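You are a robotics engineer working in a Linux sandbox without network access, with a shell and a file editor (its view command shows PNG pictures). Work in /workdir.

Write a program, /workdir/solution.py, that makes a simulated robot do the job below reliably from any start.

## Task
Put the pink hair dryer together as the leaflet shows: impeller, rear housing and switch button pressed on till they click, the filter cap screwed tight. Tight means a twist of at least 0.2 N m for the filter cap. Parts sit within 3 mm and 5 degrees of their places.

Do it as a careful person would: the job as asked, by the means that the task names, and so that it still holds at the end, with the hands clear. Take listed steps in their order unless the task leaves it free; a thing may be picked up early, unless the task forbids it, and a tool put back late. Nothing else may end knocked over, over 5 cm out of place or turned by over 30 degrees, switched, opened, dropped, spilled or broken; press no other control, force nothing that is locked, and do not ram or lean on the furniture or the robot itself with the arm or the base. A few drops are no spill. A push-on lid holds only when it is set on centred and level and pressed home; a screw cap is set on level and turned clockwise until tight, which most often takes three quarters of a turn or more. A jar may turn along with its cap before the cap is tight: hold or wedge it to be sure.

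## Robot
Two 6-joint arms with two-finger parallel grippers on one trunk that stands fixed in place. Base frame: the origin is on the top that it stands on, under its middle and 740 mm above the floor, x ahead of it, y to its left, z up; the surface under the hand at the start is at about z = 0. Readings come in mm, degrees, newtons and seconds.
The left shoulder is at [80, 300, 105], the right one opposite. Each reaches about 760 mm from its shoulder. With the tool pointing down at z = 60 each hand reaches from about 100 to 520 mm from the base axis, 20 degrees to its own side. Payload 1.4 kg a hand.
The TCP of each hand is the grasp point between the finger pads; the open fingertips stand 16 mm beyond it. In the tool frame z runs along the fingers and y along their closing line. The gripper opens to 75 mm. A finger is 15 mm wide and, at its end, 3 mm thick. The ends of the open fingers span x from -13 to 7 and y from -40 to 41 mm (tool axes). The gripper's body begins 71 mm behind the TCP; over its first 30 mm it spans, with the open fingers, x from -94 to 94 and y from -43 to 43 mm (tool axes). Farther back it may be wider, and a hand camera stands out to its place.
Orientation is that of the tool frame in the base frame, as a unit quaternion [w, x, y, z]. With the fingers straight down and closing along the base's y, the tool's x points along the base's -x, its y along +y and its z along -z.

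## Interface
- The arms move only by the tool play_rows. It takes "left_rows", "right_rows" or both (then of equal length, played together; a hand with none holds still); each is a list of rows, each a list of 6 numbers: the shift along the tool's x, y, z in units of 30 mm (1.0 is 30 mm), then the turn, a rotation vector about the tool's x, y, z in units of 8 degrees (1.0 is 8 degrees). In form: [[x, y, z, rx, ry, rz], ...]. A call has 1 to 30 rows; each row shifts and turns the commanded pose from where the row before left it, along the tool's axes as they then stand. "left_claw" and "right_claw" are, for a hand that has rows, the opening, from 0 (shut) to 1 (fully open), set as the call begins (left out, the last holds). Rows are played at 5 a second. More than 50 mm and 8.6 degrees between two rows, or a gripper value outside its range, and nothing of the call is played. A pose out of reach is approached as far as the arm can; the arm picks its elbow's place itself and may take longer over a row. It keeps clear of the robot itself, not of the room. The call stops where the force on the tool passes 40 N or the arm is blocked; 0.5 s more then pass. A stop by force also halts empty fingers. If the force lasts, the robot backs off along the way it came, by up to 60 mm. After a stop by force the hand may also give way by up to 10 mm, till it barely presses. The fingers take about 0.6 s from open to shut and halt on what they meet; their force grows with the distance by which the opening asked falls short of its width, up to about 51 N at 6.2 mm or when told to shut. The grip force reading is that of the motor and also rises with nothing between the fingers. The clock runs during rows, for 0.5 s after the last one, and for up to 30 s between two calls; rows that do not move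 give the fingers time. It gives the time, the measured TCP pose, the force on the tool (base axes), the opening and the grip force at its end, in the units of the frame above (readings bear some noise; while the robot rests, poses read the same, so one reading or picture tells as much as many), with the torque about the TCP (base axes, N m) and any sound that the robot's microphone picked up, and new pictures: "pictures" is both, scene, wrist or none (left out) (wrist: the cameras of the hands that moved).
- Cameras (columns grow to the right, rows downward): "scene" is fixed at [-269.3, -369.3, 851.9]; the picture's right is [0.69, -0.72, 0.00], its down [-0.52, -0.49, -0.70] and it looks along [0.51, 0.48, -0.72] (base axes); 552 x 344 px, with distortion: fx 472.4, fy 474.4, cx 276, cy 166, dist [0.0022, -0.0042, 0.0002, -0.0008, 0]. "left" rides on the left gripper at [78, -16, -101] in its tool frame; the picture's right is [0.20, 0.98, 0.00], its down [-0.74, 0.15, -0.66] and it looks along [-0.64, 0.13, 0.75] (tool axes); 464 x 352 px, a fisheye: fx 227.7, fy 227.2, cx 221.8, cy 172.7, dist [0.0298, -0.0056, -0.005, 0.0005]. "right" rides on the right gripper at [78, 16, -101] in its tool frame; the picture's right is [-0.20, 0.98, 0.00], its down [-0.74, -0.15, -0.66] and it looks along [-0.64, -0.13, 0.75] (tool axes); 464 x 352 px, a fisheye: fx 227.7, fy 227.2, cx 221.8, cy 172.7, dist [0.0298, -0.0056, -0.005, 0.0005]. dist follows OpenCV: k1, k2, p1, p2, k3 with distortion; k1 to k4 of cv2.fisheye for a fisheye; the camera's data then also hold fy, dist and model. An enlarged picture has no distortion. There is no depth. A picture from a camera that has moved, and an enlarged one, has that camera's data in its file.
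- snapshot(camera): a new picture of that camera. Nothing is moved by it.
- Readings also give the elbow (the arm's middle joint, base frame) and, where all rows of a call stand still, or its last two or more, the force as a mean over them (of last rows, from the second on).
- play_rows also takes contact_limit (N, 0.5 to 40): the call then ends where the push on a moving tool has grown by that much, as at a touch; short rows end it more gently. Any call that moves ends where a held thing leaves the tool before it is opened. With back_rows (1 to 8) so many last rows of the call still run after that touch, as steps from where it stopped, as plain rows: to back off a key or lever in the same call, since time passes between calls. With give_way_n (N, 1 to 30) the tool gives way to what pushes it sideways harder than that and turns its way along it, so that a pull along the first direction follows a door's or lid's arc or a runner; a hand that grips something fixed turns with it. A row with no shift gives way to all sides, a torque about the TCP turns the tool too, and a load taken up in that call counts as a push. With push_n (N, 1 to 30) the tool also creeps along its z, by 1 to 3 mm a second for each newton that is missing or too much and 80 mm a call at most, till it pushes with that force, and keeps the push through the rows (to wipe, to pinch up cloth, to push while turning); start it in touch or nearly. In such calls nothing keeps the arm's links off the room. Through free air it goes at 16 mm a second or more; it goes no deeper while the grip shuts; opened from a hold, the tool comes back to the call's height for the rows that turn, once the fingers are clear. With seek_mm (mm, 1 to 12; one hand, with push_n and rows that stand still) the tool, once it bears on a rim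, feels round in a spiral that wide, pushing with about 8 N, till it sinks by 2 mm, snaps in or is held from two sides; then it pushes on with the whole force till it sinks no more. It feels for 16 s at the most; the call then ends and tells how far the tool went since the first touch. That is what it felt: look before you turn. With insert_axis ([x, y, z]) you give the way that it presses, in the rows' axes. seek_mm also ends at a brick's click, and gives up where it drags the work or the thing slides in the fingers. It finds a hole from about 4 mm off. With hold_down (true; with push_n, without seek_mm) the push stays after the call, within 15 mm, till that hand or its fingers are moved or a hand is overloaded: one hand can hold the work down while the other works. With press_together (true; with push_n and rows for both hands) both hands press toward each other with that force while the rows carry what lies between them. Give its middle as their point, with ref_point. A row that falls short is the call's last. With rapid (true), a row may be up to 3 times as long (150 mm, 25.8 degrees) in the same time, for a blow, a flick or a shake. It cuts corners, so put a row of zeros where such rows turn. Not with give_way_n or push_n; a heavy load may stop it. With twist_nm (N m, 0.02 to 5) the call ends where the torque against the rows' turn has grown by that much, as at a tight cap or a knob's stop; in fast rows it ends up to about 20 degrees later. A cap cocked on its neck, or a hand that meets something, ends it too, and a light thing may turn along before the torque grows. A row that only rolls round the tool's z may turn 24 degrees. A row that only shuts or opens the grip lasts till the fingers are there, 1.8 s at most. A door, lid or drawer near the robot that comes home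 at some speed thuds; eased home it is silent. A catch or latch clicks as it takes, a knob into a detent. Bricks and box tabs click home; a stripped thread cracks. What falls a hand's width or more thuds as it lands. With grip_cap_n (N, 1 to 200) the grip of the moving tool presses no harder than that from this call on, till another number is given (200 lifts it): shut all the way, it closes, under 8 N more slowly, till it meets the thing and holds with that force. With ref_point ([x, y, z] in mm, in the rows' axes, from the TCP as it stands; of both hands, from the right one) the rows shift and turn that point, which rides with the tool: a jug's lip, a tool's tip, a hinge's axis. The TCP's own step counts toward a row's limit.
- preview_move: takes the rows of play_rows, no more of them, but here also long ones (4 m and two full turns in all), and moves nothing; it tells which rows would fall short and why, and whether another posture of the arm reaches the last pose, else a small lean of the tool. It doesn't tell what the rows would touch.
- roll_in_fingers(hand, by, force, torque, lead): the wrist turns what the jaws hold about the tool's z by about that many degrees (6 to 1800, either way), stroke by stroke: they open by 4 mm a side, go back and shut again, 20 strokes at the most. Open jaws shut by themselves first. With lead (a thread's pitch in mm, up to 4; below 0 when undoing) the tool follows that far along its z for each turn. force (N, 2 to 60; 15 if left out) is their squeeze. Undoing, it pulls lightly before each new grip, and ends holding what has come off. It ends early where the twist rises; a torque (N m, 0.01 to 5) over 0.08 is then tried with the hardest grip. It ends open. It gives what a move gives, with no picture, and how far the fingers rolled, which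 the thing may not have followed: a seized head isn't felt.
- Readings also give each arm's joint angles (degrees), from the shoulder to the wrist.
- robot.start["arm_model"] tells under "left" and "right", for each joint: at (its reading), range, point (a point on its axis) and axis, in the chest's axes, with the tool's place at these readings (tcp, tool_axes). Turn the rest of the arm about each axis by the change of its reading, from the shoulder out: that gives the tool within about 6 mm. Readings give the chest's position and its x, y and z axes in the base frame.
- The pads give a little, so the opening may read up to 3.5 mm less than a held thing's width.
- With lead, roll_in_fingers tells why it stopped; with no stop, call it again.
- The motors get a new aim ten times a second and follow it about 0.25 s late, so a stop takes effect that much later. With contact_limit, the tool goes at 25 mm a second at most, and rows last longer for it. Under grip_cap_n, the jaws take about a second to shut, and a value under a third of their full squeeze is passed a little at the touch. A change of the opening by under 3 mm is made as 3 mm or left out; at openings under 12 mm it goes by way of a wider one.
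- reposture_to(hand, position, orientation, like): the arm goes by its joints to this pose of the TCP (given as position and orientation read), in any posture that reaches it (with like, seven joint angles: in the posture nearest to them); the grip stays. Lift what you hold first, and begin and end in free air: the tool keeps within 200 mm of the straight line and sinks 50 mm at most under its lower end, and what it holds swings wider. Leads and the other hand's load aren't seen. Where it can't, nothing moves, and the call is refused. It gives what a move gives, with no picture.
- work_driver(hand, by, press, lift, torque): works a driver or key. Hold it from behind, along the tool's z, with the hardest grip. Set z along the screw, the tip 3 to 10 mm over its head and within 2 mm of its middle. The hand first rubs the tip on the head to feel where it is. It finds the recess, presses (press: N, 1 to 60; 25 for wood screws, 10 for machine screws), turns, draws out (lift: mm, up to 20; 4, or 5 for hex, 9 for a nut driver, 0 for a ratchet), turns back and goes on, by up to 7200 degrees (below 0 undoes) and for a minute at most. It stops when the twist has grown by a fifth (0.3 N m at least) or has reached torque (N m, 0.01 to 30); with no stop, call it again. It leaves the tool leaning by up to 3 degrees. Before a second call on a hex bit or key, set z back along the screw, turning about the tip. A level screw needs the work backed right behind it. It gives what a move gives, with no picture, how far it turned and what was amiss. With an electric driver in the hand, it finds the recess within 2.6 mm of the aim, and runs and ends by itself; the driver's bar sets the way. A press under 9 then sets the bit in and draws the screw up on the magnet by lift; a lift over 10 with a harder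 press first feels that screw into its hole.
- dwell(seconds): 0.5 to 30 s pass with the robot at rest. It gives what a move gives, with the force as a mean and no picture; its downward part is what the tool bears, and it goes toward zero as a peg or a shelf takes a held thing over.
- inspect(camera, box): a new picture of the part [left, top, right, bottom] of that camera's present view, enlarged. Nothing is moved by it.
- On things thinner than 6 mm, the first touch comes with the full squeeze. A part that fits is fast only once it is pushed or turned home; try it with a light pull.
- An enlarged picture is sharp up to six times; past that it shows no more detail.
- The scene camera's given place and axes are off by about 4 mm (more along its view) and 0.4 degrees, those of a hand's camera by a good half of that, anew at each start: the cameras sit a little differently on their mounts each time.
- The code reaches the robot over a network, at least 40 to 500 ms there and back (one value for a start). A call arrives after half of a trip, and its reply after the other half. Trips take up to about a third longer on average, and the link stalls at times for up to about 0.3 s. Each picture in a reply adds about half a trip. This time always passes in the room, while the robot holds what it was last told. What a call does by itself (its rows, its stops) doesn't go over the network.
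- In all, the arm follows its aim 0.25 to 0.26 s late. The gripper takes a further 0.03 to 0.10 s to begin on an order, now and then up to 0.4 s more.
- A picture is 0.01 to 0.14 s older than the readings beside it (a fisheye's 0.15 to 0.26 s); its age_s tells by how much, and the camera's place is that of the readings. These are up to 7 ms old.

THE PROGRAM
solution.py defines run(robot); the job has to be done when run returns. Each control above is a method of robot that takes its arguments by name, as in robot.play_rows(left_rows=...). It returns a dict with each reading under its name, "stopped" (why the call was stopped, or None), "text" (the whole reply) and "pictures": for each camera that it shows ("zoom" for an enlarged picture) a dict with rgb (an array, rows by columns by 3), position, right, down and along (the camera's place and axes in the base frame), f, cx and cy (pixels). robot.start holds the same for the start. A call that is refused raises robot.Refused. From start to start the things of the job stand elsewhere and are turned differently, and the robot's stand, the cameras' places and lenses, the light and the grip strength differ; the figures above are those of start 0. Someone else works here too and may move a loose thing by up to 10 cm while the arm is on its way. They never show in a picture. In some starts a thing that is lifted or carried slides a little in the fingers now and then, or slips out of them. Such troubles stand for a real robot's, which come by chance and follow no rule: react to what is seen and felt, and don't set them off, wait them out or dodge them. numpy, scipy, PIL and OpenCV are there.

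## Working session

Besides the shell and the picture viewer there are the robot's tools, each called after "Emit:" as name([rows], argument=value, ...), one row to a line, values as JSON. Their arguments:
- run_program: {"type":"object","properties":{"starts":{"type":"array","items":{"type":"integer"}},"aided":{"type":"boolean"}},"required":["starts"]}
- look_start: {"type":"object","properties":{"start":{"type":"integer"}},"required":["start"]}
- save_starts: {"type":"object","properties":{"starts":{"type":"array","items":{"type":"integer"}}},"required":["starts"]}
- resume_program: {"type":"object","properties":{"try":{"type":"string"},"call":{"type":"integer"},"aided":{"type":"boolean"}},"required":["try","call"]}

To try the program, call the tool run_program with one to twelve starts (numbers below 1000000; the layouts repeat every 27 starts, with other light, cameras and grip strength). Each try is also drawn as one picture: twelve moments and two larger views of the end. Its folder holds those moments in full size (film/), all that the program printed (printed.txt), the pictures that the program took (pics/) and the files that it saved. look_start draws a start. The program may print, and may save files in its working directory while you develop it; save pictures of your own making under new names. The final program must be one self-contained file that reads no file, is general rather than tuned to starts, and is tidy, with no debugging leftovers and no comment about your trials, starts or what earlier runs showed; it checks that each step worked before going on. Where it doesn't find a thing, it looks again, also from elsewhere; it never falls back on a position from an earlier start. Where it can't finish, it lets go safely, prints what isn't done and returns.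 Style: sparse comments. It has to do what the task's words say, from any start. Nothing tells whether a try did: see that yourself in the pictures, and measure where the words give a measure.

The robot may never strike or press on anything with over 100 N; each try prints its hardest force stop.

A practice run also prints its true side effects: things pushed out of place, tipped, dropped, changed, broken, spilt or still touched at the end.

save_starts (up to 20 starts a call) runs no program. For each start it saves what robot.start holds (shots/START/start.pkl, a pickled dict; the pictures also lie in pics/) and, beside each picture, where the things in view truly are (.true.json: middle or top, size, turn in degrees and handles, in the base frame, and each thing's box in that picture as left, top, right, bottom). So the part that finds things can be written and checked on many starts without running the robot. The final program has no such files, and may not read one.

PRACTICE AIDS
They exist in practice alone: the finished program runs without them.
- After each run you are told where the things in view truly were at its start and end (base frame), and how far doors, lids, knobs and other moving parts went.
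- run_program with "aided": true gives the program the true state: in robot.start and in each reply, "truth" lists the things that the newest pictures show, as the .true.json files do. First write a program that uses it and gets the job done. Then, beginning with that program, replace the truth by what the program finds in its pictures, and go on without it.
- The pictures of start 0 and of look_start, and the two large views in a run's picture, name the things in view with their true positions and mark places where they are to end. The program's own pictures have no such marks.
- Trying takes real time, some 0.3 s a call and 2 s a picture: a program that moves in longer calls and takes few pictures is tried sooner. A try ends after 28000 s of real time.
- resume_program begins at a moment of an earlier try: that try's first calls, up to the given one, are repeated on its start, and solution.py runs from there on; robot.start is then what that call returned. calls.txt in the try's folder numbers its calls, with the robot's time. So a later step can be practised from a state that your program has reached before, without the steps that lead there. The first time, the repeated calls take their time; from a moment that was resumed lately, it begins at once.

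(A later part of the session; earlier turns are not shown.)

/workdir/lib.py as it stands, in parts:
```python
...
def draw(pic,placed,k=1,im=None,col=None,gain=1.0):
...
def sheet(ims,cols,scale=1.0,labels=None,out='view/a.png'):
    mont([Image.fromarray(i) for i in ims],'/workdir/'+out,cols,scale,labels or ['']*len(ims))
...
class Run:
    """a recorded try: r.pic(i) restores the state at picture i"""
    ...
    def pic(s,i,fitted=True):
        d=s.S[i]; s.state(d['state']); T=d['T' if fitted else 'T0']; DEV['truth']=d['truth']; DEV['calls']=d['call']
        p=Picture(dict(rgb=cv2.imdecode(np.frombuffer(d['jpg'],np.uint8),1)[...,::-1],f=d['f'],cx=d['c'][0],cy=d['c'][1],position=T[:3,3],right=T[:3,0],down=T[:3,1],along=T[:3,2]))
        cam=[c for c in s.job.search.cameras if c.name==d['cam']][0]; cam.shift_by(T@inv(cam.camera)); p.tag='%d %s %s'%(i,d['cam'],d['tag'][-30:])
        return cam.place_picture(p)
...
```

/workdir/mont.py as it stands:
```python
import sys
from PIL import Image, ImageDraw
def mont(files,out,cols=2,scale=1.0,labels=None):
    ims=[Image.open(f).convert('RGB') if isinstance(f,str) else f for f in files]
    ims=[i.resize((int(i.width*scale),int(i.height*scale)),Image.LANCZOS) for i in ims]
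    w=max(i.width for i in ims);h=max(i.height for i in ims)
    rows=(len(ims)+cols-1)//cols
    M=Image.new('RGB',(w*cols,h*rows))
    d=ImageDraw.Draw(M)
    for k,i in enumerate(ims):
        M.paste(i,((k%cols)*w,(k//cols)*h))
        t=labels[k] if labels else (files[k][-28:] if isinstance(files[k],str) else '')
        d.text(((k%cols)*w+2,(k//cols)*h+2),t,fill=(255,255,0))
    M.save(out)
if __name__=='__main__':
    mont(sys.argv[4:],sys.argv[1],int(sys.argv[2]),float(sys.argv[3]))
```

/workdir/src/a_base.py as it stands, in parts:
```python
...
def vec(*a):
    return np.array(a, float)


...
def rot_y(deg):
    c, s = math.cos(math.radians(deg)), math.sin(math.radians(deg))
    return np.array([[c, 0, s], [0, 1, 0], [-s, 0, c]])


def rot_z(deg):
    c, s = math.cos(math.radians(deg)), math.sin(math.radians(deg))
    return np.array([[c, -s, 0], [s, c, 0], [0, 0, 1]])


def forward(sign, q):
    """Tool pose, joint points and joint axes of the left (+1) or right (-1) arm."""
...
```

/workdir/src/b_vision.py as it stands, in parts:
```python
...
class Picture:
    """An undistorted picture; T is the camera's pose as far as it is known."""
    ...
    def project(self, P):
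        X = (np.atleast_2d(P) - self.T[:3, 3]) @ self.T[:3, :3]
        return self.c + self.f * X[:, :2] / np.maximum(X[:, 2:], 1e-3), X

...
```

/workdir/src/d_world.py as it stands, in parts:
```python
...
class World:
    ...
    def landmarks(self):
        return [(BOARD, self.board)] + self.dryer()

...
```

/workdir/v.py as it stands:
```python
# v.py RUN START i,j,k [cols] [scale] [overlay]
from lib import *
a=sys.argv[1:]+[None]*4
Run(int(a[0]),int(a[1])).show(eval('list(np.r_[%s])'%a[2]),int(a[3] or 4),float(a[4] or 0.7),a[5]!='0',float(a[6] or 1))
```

View /workdir/view/a.png

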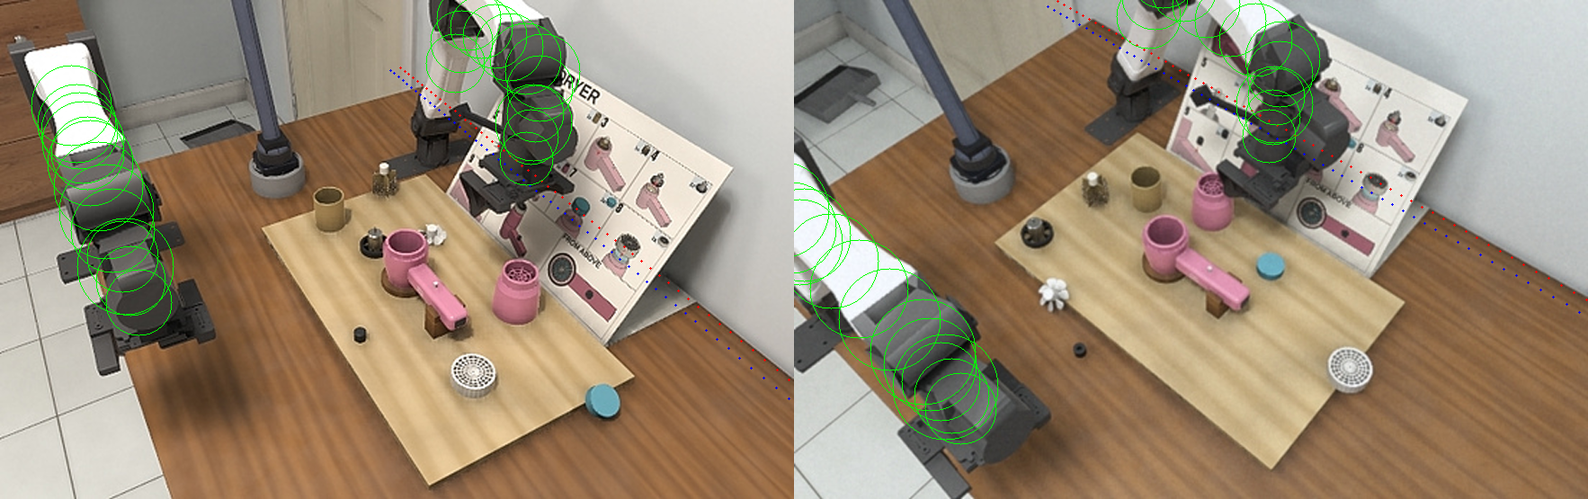

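```bash
cd /workdir && cat > t.py <<'EOF'
from lib import *
ims=[]
for st in (10,4,7,1,8,5):
    r=Run(19,st); r.pic(len(r.S)-1); w=r.w
    xs=[a.x.copy() for a in w.arms]
    d=r.S[0]; p=Picture(dict(rgb=cv2.imdecode(np.frombuffer(d['jpg'],np.uint8),1)[...,::-1],f=d['f'],cx=d['c'][0],cy=d['c'][1],position=d['T0'][:3,3],right=d['T0'][:3,0],down=d['T0'][:3,1],along=d['T0'][:3,2]))
    im=cv2.resize(p.rgb,None,fx=1.0,fy=1.0,interpolation=cv2.INTER_CUBIC)
    for a,s,x in zip(w.arms,d['state']['arms'],xs):
        q=s['q']+x[:6]; T,pts,ax=forward(a.sign,q)
        R3=rot_z(-a.sign*q[0])@rot_y(q[1]+q[2]-90)
        for P,c in (([pts[2]+R3@vec(x,y,z) for x,y,z in ((-30,-45,90),(-30,45,90),(245,45,90),(245,-45,90),(-30,-45,90),(-30,-45,-30),(-30,45,-30),(-30,45,90))],(0,255,0)),):
            cv2.polylines(im,[np.int32(p.project(np.array(P))[0])],False,c,1)
    ims.append(im)
sheet(ims,3,1.0)
EOF
python t.py
```

```text
(no output)
```

View /workdir/view/a.png

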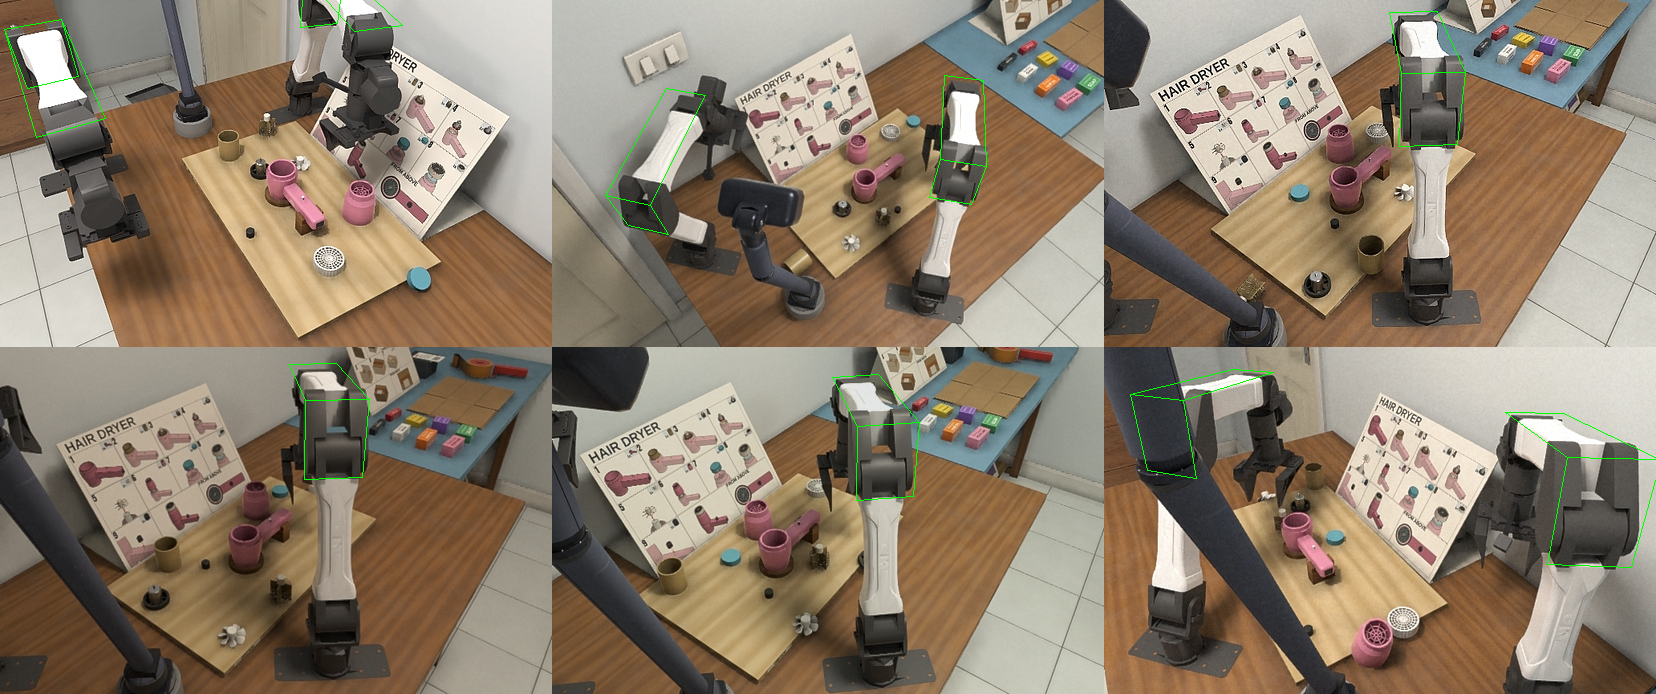

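```bash
cd /workdir && sed -n '396,600p' runs/019_start3/log.txt | grep -v -E "miss|focus" | cut -c1-190 | head -70
```

```text
c371 p153 FETCH filter cap (2.70 left h14 lean45 world45 az-13 open75 cost0.9) False
c373 p154    sight left 0.92 75.55 1.57 [0.57 -1.06 2.53 -0.35 -0.25 -0.02]
c374 p155    look 0.91 (0.75 0.62 0.80) [-0.46 -0.79 0.41 0.60 0.45 -0.04] tilt 0/0 err [0.05 0.11 -0.92]
c376 p156    look 0.95 (0.85 0.55 0.66) [0.02 0.37 -0.23 0.25 0.26 -0.01] tilt 0/0 err [-0.41 -0.67 -0.51]
c378 p157    look 0.61 (0.77 0.39 0.64) [0.17 -0.08 -0.29 0.33 0.26 -0.01] tilt 0/0 err [-0.38 -0.30 -0.74]
c382 p157   closed 58.30 36.90 [-4.94 1.09 0.31] [-1.71 -0.40 0.01] tilt 0/0 err [-0.21 -0.39 -1.03] old
c384 p158    held 0.59 (0.64 0.45 0.72) [-0.03 0.22 -0.37 0.59 1.19 -0.01] tilt 0/1 err [-0.45 -2.05 0.14]
c384 p158    held 0.63 (0.65 0.48 0.75) [1.82 -0.22 -0.74 0.32 0.27 0.12] tilt 0/1 err [-0.45 -2.05 0.14]
c384 p158 -- checkpoint t=460 cpu=38 real=1126
c384 p158 PUT IN filter cap left h14 lean45 world45 az0 open75 cost0.1
c386 p159    sight left 0.67 214.83 0.19 [-0.07 -0.31 0.35 -0.15 -0.04 -0.07]
c386 p159   witness 0.97 scene [49.8 -40.2 88.7 84.3 88.7 -0.90]
c388 p161   gauge 0.64 392.04 [-2.10 0.89 0.34 -0.28 0.00 0.04] [1.90 -2.00 2.40] AT [-1.69 1.34 171.5] [0.82 0.35] TRUE [-2 1 171.0] t1 body t0
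c392 p163   gauge 0.68 389.09 [0.53 -0.28 -0.10 0.04 0.13 -0.01] [1.90 0.30 0.60] AT [0.46 0.37 150.1] [-0.16 0.66] TRUE [-0 -0 149.0] t1 body t0
c398 p165   gauge 0.69 388.61 [0.33 -0.11 -0.00 0.04 -0.04 -0.01] [2.00 -0.90 2.40] AT [-0.63 -0.11 148.7] [-0.21 0.63] TRUE [-1 -0 148.0] t1 body t0
c399 p165   peck [-3.20 2.96 4.13] AT [1.08 -0.76 146.0] [0.08 0.47] TRUE [-1 -0 148.0] t1 body t0
c401 p167   gauge 0.71 393.43 [2.12 -1.80 -0.56 -0.06 0.29 -0.07] [-3.20 2.96 4.13] AT [2.26 -2.13 146.1] [0.20 0.57] TRUE [1 -2 141.0] t0 body t0
c404 p169   gauge 0.63 397.24 [-2.76 2.63 0.76 0.20 0.54 0.04] [3.00 -1.50 1.80] AT [-3.74 3.40 152.3] [-0.03 0.32] TRUE [-2 2 151.0] t1 body t0
c412 p171   gauge 0.64 395.22 [4.24 -4.78 -1.20 -0.84 -0.94 -0.04] [-0.20 0.40 -1.10] AT [4.15 -3.78 148.8] [-1.20 0.99] TRUE [-0 -1 149.0] t1 body t0
c420 p173   gauge 0.58 404.57 [5.74 -4.94 -0.58 0.08 0.01 0.10] [-0.70 -0.50 2.10] AT [5.45 -5.05 150.7] [-0.56 0.53] TRUE [-3 3 151.0] t1 body t0
c421 p173   peck [-2.87 1.40 3.55] AT [8.09 -8.11 149.7] [-0.58 0.92] TRUE [-3 3 151.0] t1 body t0
c423 p175   gauge 0.52 370.82 [5.51 -5.69 -0.80 0.20 -0.09 -0.36] [-2.87 1.40 3.55] AT [13.6 -13.8 148.9] [-0.67 0.73] TRUE [-0 -1 143.0] t1 body t0
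c432 p177   gauge 0.56 415.47 [-5.45 5.44 0.62 -0.24 0.04 0.12] [1.90 -0.80 -0.50] AT [-2.83 1.90 154.9] [-1.42 1.32] TRUE [-12.0 11.0 155.0] t2 body t6
c440 p179   gauge 0.52 403.87 [4.41 -4.53 -0.87 -0.62 0.03 -0.15] [0.30 -0.10 -0.20] AT [6.01 -5.84 151.2] [-0.92 1.43] TRUE [-7 7 153.0] t1 body t2
c448 p181   gauge 0.50 393.59 [6.09 -5.54 -1.04 -0.62 -0.33 0.17] [0.90 -1.30 2.20] AT [7.57 -7.44 153.1] [-1.45 1.65] TRUE [-12.0 11.0 156.0] t2 body t6
c449 p181   peck [0.15 -1.21 1.94] AT [12.6 -12.3 149.5] [-1.49 1.80] TRUE [-12.0 11.0 156.0] t2 body t6
c451 p183   gauge 0.56 410.75 [-6.90 6.81 1.19 0.66 0.31 0.43] [0.15 -1.21 1.94] AT [5.75 -5.10 150.3] [-1.20 1.12] TRUE [-7 6 152.0] t2 body t1
c460 p185   gauge 0.51 399.92 [5.57 -5.14 -1.06 -0.37 -0.34 -0.04] [2.60 -1.90 1.90] AT [7.23 -6.61 152.3] [-1.31 1.25] TRUE [-11.0 10.0 155.0] t2 body t5
c468 p187   gauge 0.49 391.28 [6.46 -5.73 -0.90 -1.43 -0.23 0.08] [1.80 -1.40 3.20] AT [8.32 -8.34 153.8] [-1.45 2.48] TRUE [-16.0 14.0 158.0] t3 body t9
c476 p189   gauge 0.25 387.71 [-0.30 0.08 -0.15 -1.69 -0.20 -0.20] [2.90 -3.00 2.50] AT [0.26 -3.58 153.7] [-0.97 0.92] TRUE [-24.0 18.0 158.0] t5 body t12
c477 p189   peck [-0.61 -1.08 3.68] AT [3.62 -9.73 149.8] [-0.70 1.42] TRUE [-24.0 18.0 158.0] t5 body t12
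c479 p191   gauge 0.51 394.39 [-0.58 2.87 -2.72 -1.84 -2.84 4.48] [-0.61 -1.08 3.68] AT [5.74 -5.45 149.1] [-3.71 3.09] TRUE [-20.0 12.0 154.0] t5 body t8
c487 p193   gauge 0.26 402.76 [0.30 1.74 -2.60 0.62 -1.63 1.94] [1.50 -0.90 1.50] AT [0.09 1.19 150.0] [-0.49 0.70] TRUE [-25.0 18.0 157.0] t6 body t12
c490 p195   gauge 0.28 402.69 [-0.11 2.05 -2.47 0.84 -1.47 1.99] [2.80 -0.10 1.80] AT [-1.09 -0.91 150.0] [-0.52 0.73] TRUE [-26.0 16.0 157.0] t6 body t12
c497 p197   gauge 0.25 404.04 [-0.61 -0.42 0.35 2.35 0.46 -0.82] [0.60 -1.50 3.60] AT [0.11 1.12 149.9] [-0.41 0.83] TRUE [-25.0 17.0 157.0] t6 body t12
c498 p197   peck [1.21 -1.65 3.24] AT [2.57 -3.20 146.5] [-0.18 1.04] TRUE [-25.0 17.0 157.0] t6 body t12
c500 p199   gauge 0.26 373.26 [-3.35 0.97 -0.73 -4.80 -3.54 -2.54] [1.21 -1.65 3.24] AT [2.57 -3.20 146.5] [-0.18 1.04] TRUE [-22.0 14.0 154.0] t6 body t8
c509 p201   gauge 0.27 401.68 [-0.96 2.25 -2.85 -0.48 -4.92 1.61] [0.00 0.10 -1.10] AT [0.12 3.77 151.0] [-0.12 0.26] TRUE [-25.0 20.0 158.0] t6 body t13
c517 p203   gauge 0.26 410.83 [-0.73 -1.54 -0.67 3.83 -3.39 -2.05] [-0.50 -0.10 -0.60] AT [-1.37 0.75 151.4] [-0.23 0.33] TRUE [-26.0 17.0 159.0] t6 body t13
c518 p203   peck [-0.13 -0.90 1.73] AT [2.15 -3.83 146.7] [0.03 0.40] TRUE [-26.0 17.0 159.0] t6 body t13
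c520 p205   gauge 0.29 395.52 [-4.48 2.47 -2.06 -5.24 -4.19 -1.00] [-0.13 -0.90 1.73] AT [2.15 -3.83 146.7] [0.03 0.40] TRUE [-22.0 13.0 154.0] t6 body t8
c524 p207   gauge 0.25 407.12 [-3.41 0.74 -1.31 3.10 -5.52 -1.75] [1.30 -1.80 2.10] AT [-1.15 0.30 149.6] [-0.38 0.42] TRUE [-26.0 17.0 157.0] t7 body t12
c525 p207   peck [-0.35 -1.13 3.15] AT [2.79 -3.50 146.2] [-0.48 0.77] TRUE [-26.0 17.0 157.0] t7 body t12
c527 p209   gauge 0.48 413.33 [-0.78 0.76 -3.22 -3.04 -4.06 0.56] [-0.35 -1.13 3.15] AT [3.74 -3.63 145.8] [-4.55 3.78] TRUE [-22.0 13.0 153.0] t7 body t8
c536 p211   gauge 0.25 404.94 [-0.00 -1.50 1.37 2.77 1.05 -1.37] [1.00 -0.80 -0.90] AT [-0.33 0.74 150.4] [-0.41 0.23] TRUE [-24.0 16.0 161.0] t3 body t14
c537 p211   peck [0.61 -0.64 1.71] AT [4.12 -3.17 147.3] [-0.64 0.28] TRUE [-24.0 16.0 161.0] t3 body t14
c539 p213   gauge 0.48 419.20 [-0.44 0.23 -0.78 -0.69 -0.77 -0.10] [0.61 -0.64 1.71] AT [4.00 -3.30 147.0] [-1.41 0.97] TRUE [-20.0 12.0 158.0] t4 body t10
c539 p213 TROUBLE the filter cap does not go in
c542 p214    held 0.57 (0.48 0.58 0.68) [0.18 1.08 0.18 2.66 0.72 2.16] tilt 6/7 err [25.1 -15.9 -7.32]
c542 p214    held 0.52 (0.43 0.60 0.70) [-1.32 0.01 0.39 -2.30 -1.51 -1.61] tilt 6/7 err [25.1 -15.9 -7.32]
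c544 p215    sight left 0.38 190.88 8.59 [3.38 0.28 2.90 -0.20 -0.96 0.33]
c545 p216    held 0.31 (0.31 0.49 0.81) [-0.71 0.03 -0.96 -0.67 -1.14 -1.38] tilt 11/23 err [5.25 -29.5 -10.6]
c545 p216    held 0.40 (0.38 0.51 0.86) [-0.40 4.31 -2.74 -5.31 -4.38 1.59] tilt 11/23 err [5.25 -29.5 -10.6]
c547 p216   down [-1.32 3.49 9.31] tilt 1/23 err [-23.3 -0.11 -89.3] old
c550 p217   set down 0.31 tilt 93/39 err [3.63 -18.5 2.46]
c550 p217 -- checkpoint t=631 cpu=51 real=1992
c552 p218    sight left 0.48 193.57 1.94 [1.27 -1.03 -1.14 0.07 0.21 0.01]
```

```bash
cd /workdir && sed -n '425,440p' runs/019_start3/log.txt | cut -c1-150; python v.py 19 3 '164:170' 3 1.0 1; for s in 0 1 2 4 5 8 13; do echo == $s; awk '/PUT IN filter cap/,/deep/' runs/019_start$s/log.txt | grep -E "PUT|gauge|peck|deep" | sed -E 's/\[[^]]*\] AT/AT/' | cut -c1-170 | tail -5; done
```

```text
c397 p164    focus left 0.57 153.68 [0.16 0.23 0.08 0.19 0.12 -0.08]
c398 p165    focus scene 0.65 124.81 [-0.08 0.09 -0.15 0.00 0.01 0.00]
c398 p165   gauge 0.69 388.61 [0.33 -0.11 -0.00 0.04 -0.04 -0.01] [2.00 -0.90 2.40] AT [-0.63 -0.11 148.7] [-0.21 0.63] TRUE [-1 -0 148.0] t1 body t0
c399 p165   peck [-3.20 2.96 4.13] AT [1.08 -0.76 146.0] [0.08 0.47] TRUE [-1 -0 148.0] t1 body t0
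c400 p166    focus left 0.56 151.35 [0.87 -0.45 -0.68 0.04 0.17 -0.03]
c401 p167    focus scene 0.64 122.99 [1.38 -1.26 -0.81 0.02 -0.00 0.00]
c401 p167   gauge 0.71 393.43 [2.12 -1.80 -0.56 -0.06 0.29 -0.07] [-3.20 2.96 4.13] AT [2.26 -2.13 146.1] [0.20 0.57] TRUE [1 -2 141.0] t0 body t0
c402 p167     miss [0.31 -0.30 -1.24] 0.30 [0.00 0.00]
c403 p168    focus left 0.25 172.03 [0.50 1.63 1.63 -0.02 -0.17 -0.36]
c404 p169    focus scene 0.16 142.82 [0.37 -0.94 -0.22 0.18 -0.13 -0.00]
c404 p169   gauge 0.63 397.24 [-2.76 2.63 0.76 0.20 0.54 0.04] [3.00 -1.50 1.80] AT [-3.74 3.40 152.3] [-0.03 0.32] TRUE [-2 2 151.0] t1 body t0
c404 p169     miss [3.33 -3.07 -1.89] 0.46 [0.00 0.00]
c405 p169     miss [-0.14 -0.34 6.48] 0.86 [0.00 0.00]
c406 p169     miss [1.48 -1.18 1.89] 0.36 [0.00 0.00]
c407 p169     miss [-0.00 -0.73 3.10] 0.52 [0.00 0.00]
c408 p169     miss [-0.09 -0.69 0.88] 0.40 [0.00 0.00]
== 0
c353 p159   gauge 0.57 344.57 [-0.41 0.32 0.16 0.01 0.23 0.06] AT [-3.01 -0.84 172.4] [0.83 -0.35] TRUE [-4 0 171.0] t0 body t0
c358 p161   gauge 0.62 340.82 [0.12 -0.15 -0.11 0.00 0.06 -0.00] AT [-0.85 0.30 150.8] [-0.39 0.56] TRUE [-2 1 150.0] t1 body t0
c359 p161   peck AT [1.80 -0.38 142.5] [1.05 -0.44] TRUE [-2 1 150.0] t1 body t0
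c361 p163   gauge 0.66 334.00 [0.02 0.01 0.00 -0.09 -0.03 0.00] AT [0.06 0.06 142.0] [0.60 -0.17] TRUE [1 0 142.0] t1 body t1
c362 p163   deep AT [-0.89 0.69 141.9] [0.05 0.19] TRUE [1 0 142.0] t1 body t1
== 1
c335 p151   gauge 0.67 346.16 [-0.11 -0.08 -0.01 0.03 0.21 -0.00] AT [-0.57 -0.51 174.5] [0.62 -0.36] TRUE [-2 -1 174.0] t0 body t0
c341 p153   gauge 0.72 339.55 [0.05 0.09 -0.06 -0.16 -0.10 -0.00] AT [-0.82 -1.43 151.4] [-1.03 -0.10] TRUE [-3 -2 151.0] t1 body t0
c342 p153   peck AT [0.80 -0.24 143.4] [0.48 0.67] TRUE [-3 -2 151.0] t1 body t0
c344 p155   gauge 0.75 332.94 [0.13 0.03 -0.10 -0.06 0.02 -0.00] AT [0.63 -0.22 143.0] [0.43 0.69] TRUE [-1 -1 142.0] t1 body t0
c345 p155   deep AT [-1.27 -0.41 142.1] [-0.20 0.07] TRUE [-1 -1 142.0] t1 body t0
== 2
c389 p189   gauge 0.60 330.48 [-0.27 0.07 0.07 -0.02 0.22 0.05] AT [-2.42 -1.09 172.3] [0.32 -0.02] TRUE [-4 0 171.0] t0 body t0
c398 p191   gauge 0.65 324.75 [0.31 -0.07 -0.19 0.03 -0.18 -0.00] AT [-0.61 0.63 150.3] [-0.57 0.22] TRUE [-2 1 150.0] t1 body t0
c399 p191   peck AT [0.10 0.99 145.7] [0.15 -0.14] TRUE [-2 1 150.0] t1 body t0
c401 p193   gauge 0.66 323.20 [0.15 -0.04 -0.10 0.02 -0.03 -0.00] AT [0.14 0.32 145.5] [0.07 -0.06] TRUE [-1 1 145.0] t0 body t0
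c402 p193   deep AT [-0.22 -0.05 141.7] [0.07 0.03] TRUE [-1 1 145.0] t0 body t0
== 4
c441 p193   gauge 0.71 357.44 [0.10 0.04 -0.16 0.11 0.07 -0.00] AT [0.83 -1.32 173.8] [-0.02 -0.19] TRUE [-0 -1 173.0] t0 body t0
c450 p195   gauge 0.74 351.70 [-0.05 -0.01 -0.02 -0.19 -0.08 -0.00] AT [-0.85 -0.97 149.5] [-0.33 -0.05] TRUE [-2 -1 149.0] t1 body t0
c451 p195   peck AT [0.05 0.54 141.9] [0.71 0.58] TRUE [-2 -1 149.0] t1 body t0
c453 p197   gauge 0.77 347.59 [-0.12 -0.08 0.11 0.17 -0.15 -0.00] AT [0.19 0.01 142.0] [0.27 0.18] TRUE [-0 1 142.0] t0 body t0
c454 p197   deep AT [-0.66 -0.78 142.4] [-0.23 -0.14] TRUE [-0 1 142.0] t0 body t0
== 5
c527 p262   gauge 0.66 327.36 [0.21 -0.06 -0.13 0.01 -0.10 -0.00] AT [-3.15 0.29 149.5] [-0.17 0.08] TRUE [-4 1 149.0] t0 body t0
c533 p264   gauge 0.72 326.15 [0.19 -0.02 -0.07 -0.13 0.03 -0.01] AT [-0.57 0.90 150.1] [-0.72 0.37] TRUE [-1 2 149.0] t1 body t0
c534 p264   peck AT [1.06 0.75 144.9] [0.14 0.12] TRUE [-1 2 149.0] t1 body t0
c536 p266   gauge 0.72 321.64 [-0.23 0.04 0.08 0.14 0.03 0.01] AT [0.95 0.33 145.2] [0.12 0.04] TRUE [-0 1 144.0] t0 body t0
c537 p266   deep AT [-0.55 0.32 142.5] [-0.47 0.16] TRUE [-0 1 144.0] t0 body t0
== 8
c465 p216   gauge 0.65 345.85 [-0.05 -0.01 -0.07 0.17 0.29 -0.01] AT [1.71 -0.65 173.4] [0.95 0.44] TRUE [0 -1 173.0] t1 body t0
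c470 p218   gauge 0.69 338.96 [0.04 0.06 -0.07 -0.19 -0.14 -0.00] AT [-0.76 0.04 150.5] [-0.93 -0.18] TRUE [-2 0 150.0] t1 body t0
c471 p218   peck AT [0.43 0.96 142.3] [0.34 0.72] TRUE [-2 0 150.0] t1 body t0
c473 p220   gauge 0.73 337.27 [-0.06 -0.10 0.08 -0.13 0.05 -0.00] AT [0.13 0.03 142.0] [0.23 0.39] TRUE [-1 1 142.0] t1 body t1
c474 p220   deep AT [-0.53 -1.00 141.8] [-0.22 0.11] TRUE [-1 1 142.0] t1 body t1
== 13
c339 p155   gauge 0.67 333.87 [0.17 -0.05 -0.12 0.07 -0.05 -0.00] AT [-1.80 -2.51 149.9] [-0.46 -0.14] TRUE [-4 -2 149.0] t0 body t0
c343 p157   gauge 0.66 333.67 [0.00 -0.01 -0.02 0.08 0.00 0.00] AT [-0.66 0.03 149.8] [-0.49 -0.16] TRUE [-2 0 149.0] t0 body t0
c344 p157   peck AT [0.26 -0.75 142.0] [0.68 -0.56] TRUE [-2 0 149.0] t0 body t0
c346 p159   gauge 0.70 331.41 [-0.25 0.08 0.17 -0.37 -0.65 0.01] AT [0.40 0.03 142.1] [-0.08 -0.02] TRUE [-1 0 142.0] t0 body t0
c347 p159   deep AT [0.50 -0.08 142.5] [-0.21 -0.06] TRUE [-1 0 142.0] t0 body t0
```

View /workdir/view/a.png

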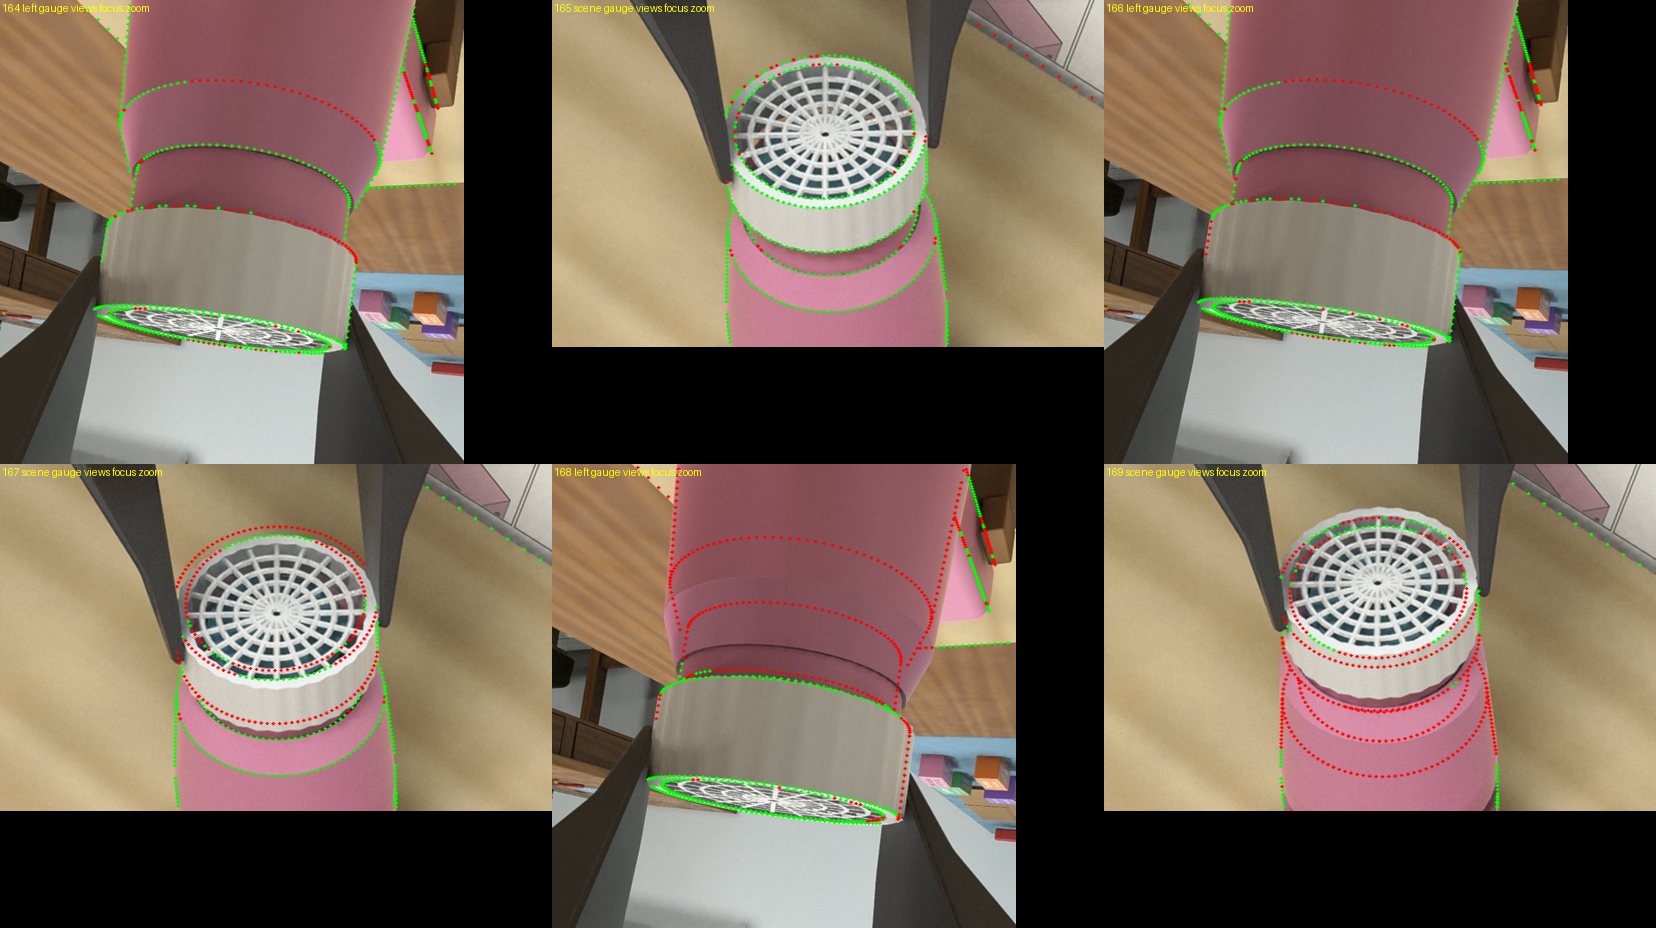

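```bash
cd /workdir && awk '/FETCH dryer motor/,0' runs/019_start6/log.txt | grep -v -E "sight|checkpoint" | cut -c1-190 | head -24; echo; awk '/FETCH heater/,0' runs/019_start7/log.txt | grep -v -E "sight|miss" | cut -c1-230 | head -50
```

```text
c140 p70 FETCH dryer motor (0.75 left h27 lean20 world20 az15 open48 cost0.4) False
c143 p72    look 0.00 (0.00 0.00 0.00) [-17.5 -9.65 -1.62 -0.34 -0.57 -0.33] tilt 0/0 err [12.3 81.5 -0.12]
c143 p72 TROUBLE the dryer motor is no longer where it was
c151 p79   examine dryer motor False [449.1 109.2 34.7] 0.56 (right scene) 0.99
c151 p79  found dryer motor 0.99 tilt 0/0 err [1.11 2.55 -1.48]
c151 p79 FETCH dryer motor (0.60 left h27 lean20 world20 az-5 open48 cost0.2) False
c154 p81    look 1.08 (0.73 0.61 0.53) [-0.19 -2.97 2.00 -0.34 -0.82 0.02] tilt 0/0 err [1.11 2.55 -1.48]
c156 p82    look 0.67 (0.70 0.44 0.39) [0.85 -0.19 0.19 -0.59 -0.31 0.01] tilt 0/0 err [0.92 -0.42 0.52]
c158 p83    look 0.35 (0.73 0.34 0.26) [0.25 -0.05 -0.57 -0.75 -0.46 0.04] tilt 0/0 err [1.77 -0.61 0.70]
c158 p83 TROUBLE the dryer motor is no longer where it was
c169 p90   examine dryer motor False [449.1 109.2 34.7] 0.56 (right scene) 0.99
c169 p90  found dryer motor 0.99 tilt 0/0 err [0.98 2.60 -1.53]
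c169 p90 FETCH dryer motor (0.60 left h27 lean20 world20 az-5 open48 cost0.2) False
c172 p92    look 1.06 (0.72 0.65 0.54) [-1.68 -1.62 0.70 -0.14 -0.58 0.03] tilt 0/0 err [0.98 2.60 -1.53]
c174 p93    look 0.74 (0.68 0.51 0.39) [2.41 -1.61 1.38 -0.42 -0.35 0.01] tilt 0/0 err [-0.71 0.98 -0.83]
c176 p94    look 0.15 (0.64 0.15 0.28) [0.14 -0.58 -0.18 -0.73 -0.42 0.06] tilt 0/0 err [1.71 -0.63 0.55]
c176 p94 TROUBLE the dryer motor is no longer where it was
c187 p101   examine dryer motor False [449.1 109.2 34.7] 0.56 (right scene) 0.98
c187 p101  found dryer motor 0.98 tilt 0/0 err [0.77 2.49 -1.56]
c187 p101 FETCH dryer motor (0.59 left h27 lean20 world20 az-5 open48 cost0.1) False
c190 p103    look 1.09 (0.74 0.64 0.56) [0.24 -2.80 2.02 -0.34 -0.90 0.02] tilt 0/0 err [0.77 2.49 -1.56]
c192 p104    look 0.79 (0.70 0.47 0.44) [0.86 -0.12 0.06 -0.54 -0.44 0.01] tilt 0/0 err [1.01 -0.31 0.47]
c194 p105    look 0.46 (0.72 0.35 0.33) [-0.03 -0.50 -0.36 -0.68 -0.30 0.03] tilt 0/0 err [1.87 -0.42 0.52]
c194 p105 TROUBLE the dryer motor is no longer where it was

c161 p90 FETCH heater core False (12.12 left h26 lean-90 world0 az52 open68 cost0.6 [230.4 -21.4 36.0] [-0.50 0.87 0.00] left h26 lean-90 world0 az2 open68 cost0.0)
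c166 p93    look 1.00 (0.65 0.62 0.90) [-2.12 -2.42 2.84 1.73 1.76 0.37] tilt 90/90 err [-0.38 -1.94 0.88]
c168 p94    look 0.96 (0.62 0.63 0.90) [-0.05 -0.57 -0.07 0.08 0.28 -0.14] tilt 88/90 err [-2.50 -4.36 3.72]
c170 p95    look 0.97 (0.63 0.64 0.89) [0.29 -0.51 0.46 -0.21 -0.66 0.04] tilt 87/90 err [-2.55 -4.92 3.65]
c174 p95   closed 41.10 27.00 [0.60 -0.72 0.36] [0.07 0.76 0.71] tilt 88/90 err [-2.25 -5.43 4.11] old
c176 p96    held 0.90 (0.58 0.69 0.89) [0.30 -0.21 -0.46 -0.59 -0.13 0.30] tilt 87/89 err [-1.74 -3.44 3.34]
c179 p98    held 0.74 (0.56 0.52 0.89) [0.41 -0.71 -0.84 -0.07 0.41 -0.23] tilt 90/91 err [0.63 -2.00 0.28]
c181 p98   down [-0.54 -0.35 2.83] tilt 90/91 err [0.87 -2.83 -31.8] old
c184 p99   set down 0.77 tilt 87/90 err [-0.47 -1.03 1.75]
c184 p99 -- checkpoint t=252 cpu=73 real=519
c184 p99 FETCH heater core False (6.87 left h54 lean-40 world47 az2 open40 cost0.6 [138.5 66.2 0.00] [0.00 0.00 1.00] left h54 lean-40 world40 az100 open40 cost2.2)
c187 p101    look 0.46 (0.70 0.26 0.68) [-0.44 0.00 -0.84 -1.40 -1.22 0.06] tilt 87/90 err [-0.47 -1.03 1.75]
c187 p101 TROUBLE the heater core is no longer where it was
c187 p101 -- checkpoint t=263 cpu=78 real=537
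c195 p108   examine heater core False [391.3 28.7 25.7] 0.49 (scene left) 0.35
c197 p110   examine heater core False [503.9 -62.6 25.7] 0.48 (scene right) 0.54
c199 p112   examine heater core False [476.7 -40.6 25.7] 0.47 (right scene) 0.54
c201 p114   examine heater core False [320.6 -280.9 39.7] 0.44 (scene left) 0.54
c205 p117   examine heater core True [391.3 28.7 25.7] 0.49 (left scene) 0.57
c211 p121   examine heater core True [503.9 -62.6 25.7] 0.48 (right scene) 0.57
c217 p125   examine heater core False [212.3 6.38 39.7] 0.37 (left scene) 0.68
c219 p127   examine heater core False [488.4 -50.0 25.7] 0.36 (right scene) 0.68
c221 p129   examine heater core False [379.6 38.1 25.7] 0.35 (scene left) 0.68
c222 p130   examine heater core False [527.2 -81.5 25.7] 0.34 (left) 0.68
c222 p130  found heater core 0.68 tilt 89/90 err [0.93 -2.31 1.42]
c222 p130 -- checkpoint t=307 cpu=110 real=691
c222 p130 FETCH heater core False (6.99 left h54 lean-40 world49 az2 open40 cost0.8 [138.5 66.2 0.00] [0.00 0.00 1.00] left h54 lean-40 world40 az100 open40 cost2.2)
c225 p132    look 0.55 (0.71 0.30 0.67) [-1.93 2.09 -1.46 -0.03 -0.08 0.05] tilt 89/90 err [0.93 -2.31 1.42]
c227 p133    look 0.45 (0.68 0.26 0.65) [0.68 -2.45 3.03 -0.39 -0.31 -0.11] tilt 89/90 err [-1.00 -0.22 -0.04]
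c227 p133 TROUBLE the heater core is no longer where it was
c230 p133 -- checkpoint t=335 cpu=116 real=740
c238 p140   examine heater core False [395.1 25.5 25.7] 0.49 (scene right) 0.48
c240 p142   examine heater core False [503.9 -62.6 25.7] 0.48 (right scene) 0.51
c242 p144   examine heater core False [476.7 -40.6 25.7] 0.47 (right scene) 0.54
c244 p146   examine heater core False [320.6 -280.9 39.7] 0.44 (left scene) 0.54
c248 p149   examine heater core True [395.1 25.5 25.7] 0.49 (left scene) 0.56
c254 p153   examine heater core True [503.9 -62.6 25.7] 0.48 (right scene) 0.56
c260 p157   examine heater core False [212.3 6.38 39.7] 0.37 (left scene) 0.67
c262 p159   examine heater core False [488.4 -50.0 25.7] 0.36 (right scene) 0.67
c264 p161   examine heater core False [379.6 38.1 25.7] 0.35 (scene left) 0.67
c265 p162   examine heater core False [527.2 -81.5 25.7] 0.34 (left) 0.67
c271 p166   examine heater core True [212.3 6.38 39.7] 0.37 (right scene) 0.66
c275 p169   examine heater core True [488.4 -50.0 25.7] 0.36 (right left) 0.66
c279 p172   examine heater core False [466.5 -45.2 39.7] 0.39 (right left) 0.22
c281 p174   examine heater core False [377.2 27.2 39.7] 0.38 (right left) 0.26
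c283 p176   examine heater core False [520.2 -82.2 25.7] 0.38 (left right) 0.37
c285 p178   examine heater core False [487.4 -75.0 39.7] 0.37 (right left) 0.37
c289 p181   examine heater core True [466.5 -45.2 39.7] 0.39 (right scene) 0.34
c295 p185   examine heater core True [377.2 27.2 39.7] 0.38 (left scene) 0.34
c300 p188   examine heater core False [212.3 6.38 39.7] 0.38 (scene) 0.46
```

```bash
cd /workdir && awk '/FETCH/,0' runs/019_start11/log.txt | grep -v -E "sight" | cut -c1-230 | head -28
```

```text
c51 p39 FETCH mica liner False (9.93 left h54 lean-45 world47 az-3 open64 cost3.0 [319.1 512.5 0.00] [0.00 0.00 1.00] left h54 lean-45 world45 az95 open75 cost2.7)
c54 p41    look 0.90 (0.73 0.50 0.78) [1.93 2.36 -1.16 0.08 0.66 0.29] tilt 90/90 err [-0.45 -2.85 -0.59]
c56 p42    look 0.96 (0.77 0.51 0.73) [0.16 -0.67 0.13 -0.03 -0.19 -0.10] tilt 90/90 err [1.48 -0.49 -1.75]
c58 p43    look 0.96 (0.76 0.52 0.70) [0.30 0.08 0.21 -0.01 -0.06 0.11] tilt 90/90 err [1.64 -1.16 -1.63]
c58 p43     miss [4.50 -0.63 -5.25] 0.44 [0.00 0.00]
c59 p43     miss [0.40 0.31 -1.77] 0.29 [0.00 0.00]
c60 p43   closed 49.60 25.70 [-5.89 0.26 -0.09] [-1.77 -1.03 -1.67] tilt 90/90 err [1.94 -1.08 -1.41] old
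c62 p44    held 0.98 (0.75 0.53 0.97) [0.05 -0.02 -0.52 0.06 0.15 0.63] tilt 89/91 err [1.81 -0.96 0.66]
c63 p44   !! stopped in row 6 (left hand): the held thing left the tool; the commanded pose is now the measured one None
c63 p44 TROUBLE the left arm stopped: stopped in row 6 (left hand): the held thing left the tool; the commanded pose is now the measured one
c64 p44 -- checkpoint t=82 cpu=20 real=141
c71 p50   examine mica liner False [103.3 350.8 27.0] 0.39 (scene) 0.23
c72 p51   examine mica liner False [-7.10 126.5 27.0] 0.37 (scene) 0.23
c74 p53   examine mica liner False [679.9 195.8 27.0] 0.36 (scene left) 0.81
c74 p53   examine mica liner False [-30.5 175.0 27.0] 0.36 () 0.81
c74 p53  found mica liner 0.81 tilt 90/90 err [-1.06 -1.21 0.51]
c74 p53 -- checkpoint t=87 cpu=22 real=157
c74 p53 FETCH mica liner False None
c74 p53 TROUBLE no hand can take the mica liner where it lies
c74 p53 -- checkpoint t=87 cpu=47 real=186
c80 p59   examine mica liner False [683.3 199.5 27.0] 0.39 (scene left) 0.83
c81 p60   examine mica liner False [103.3 350.8 27.0] 0.39 (scene) 0.83
c82 p61   examine mica liner False [-7.10 126.5 27.0] 0.37 (scene) 0.83
c82 p61   examine mica liner False [-30.5 175.0 27.0] 0.36 () 0.83
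c82 p61  found mica liner 0.83 tilt 90/90 err [-1.11 -0.91 0.64]
c82 p61 -- checkpoint t=87 cpu=49 real=218
c82 p61 FETCH mica liner False None
c82 p61 TROUBLE no hand can take the mica liner where it lies
```

```bash
cd /workdir && cat > vv.py <<'EOF'
"""vv.py RUN 'start:i,j start:k' [cols scale overlay gain]"""
from lib import *
n=int(sys.argv[1]); a=sys.argv[3:]+['4','0.7','1','1'][len(sys.argv)-3:]
ims,labels=[],[]
for g in sys.argv[2].split():
    st,idx=g.split(':'); r=Run(n,int(st))
    for i in idx.split(','):
        p=r.pic(int(i)); w=r.w
        ims.append(draw(p,(w.landmarks()+[(q.shape,q.T) for q in w.parts if q.T is not None and q.state!='home']) if a[2]=='1' and w.board is not None else [],gain=float(a[3]))); labels.append(st+':'+p.tag)
sheet(ims,int(a[0]),float(a[1]),labels)
EOF
python vv.py 19 '6:81,82,83 7:99,101,133,124,125 11:43,44,52,53' 4 0.8
```

```text
(no output)
```

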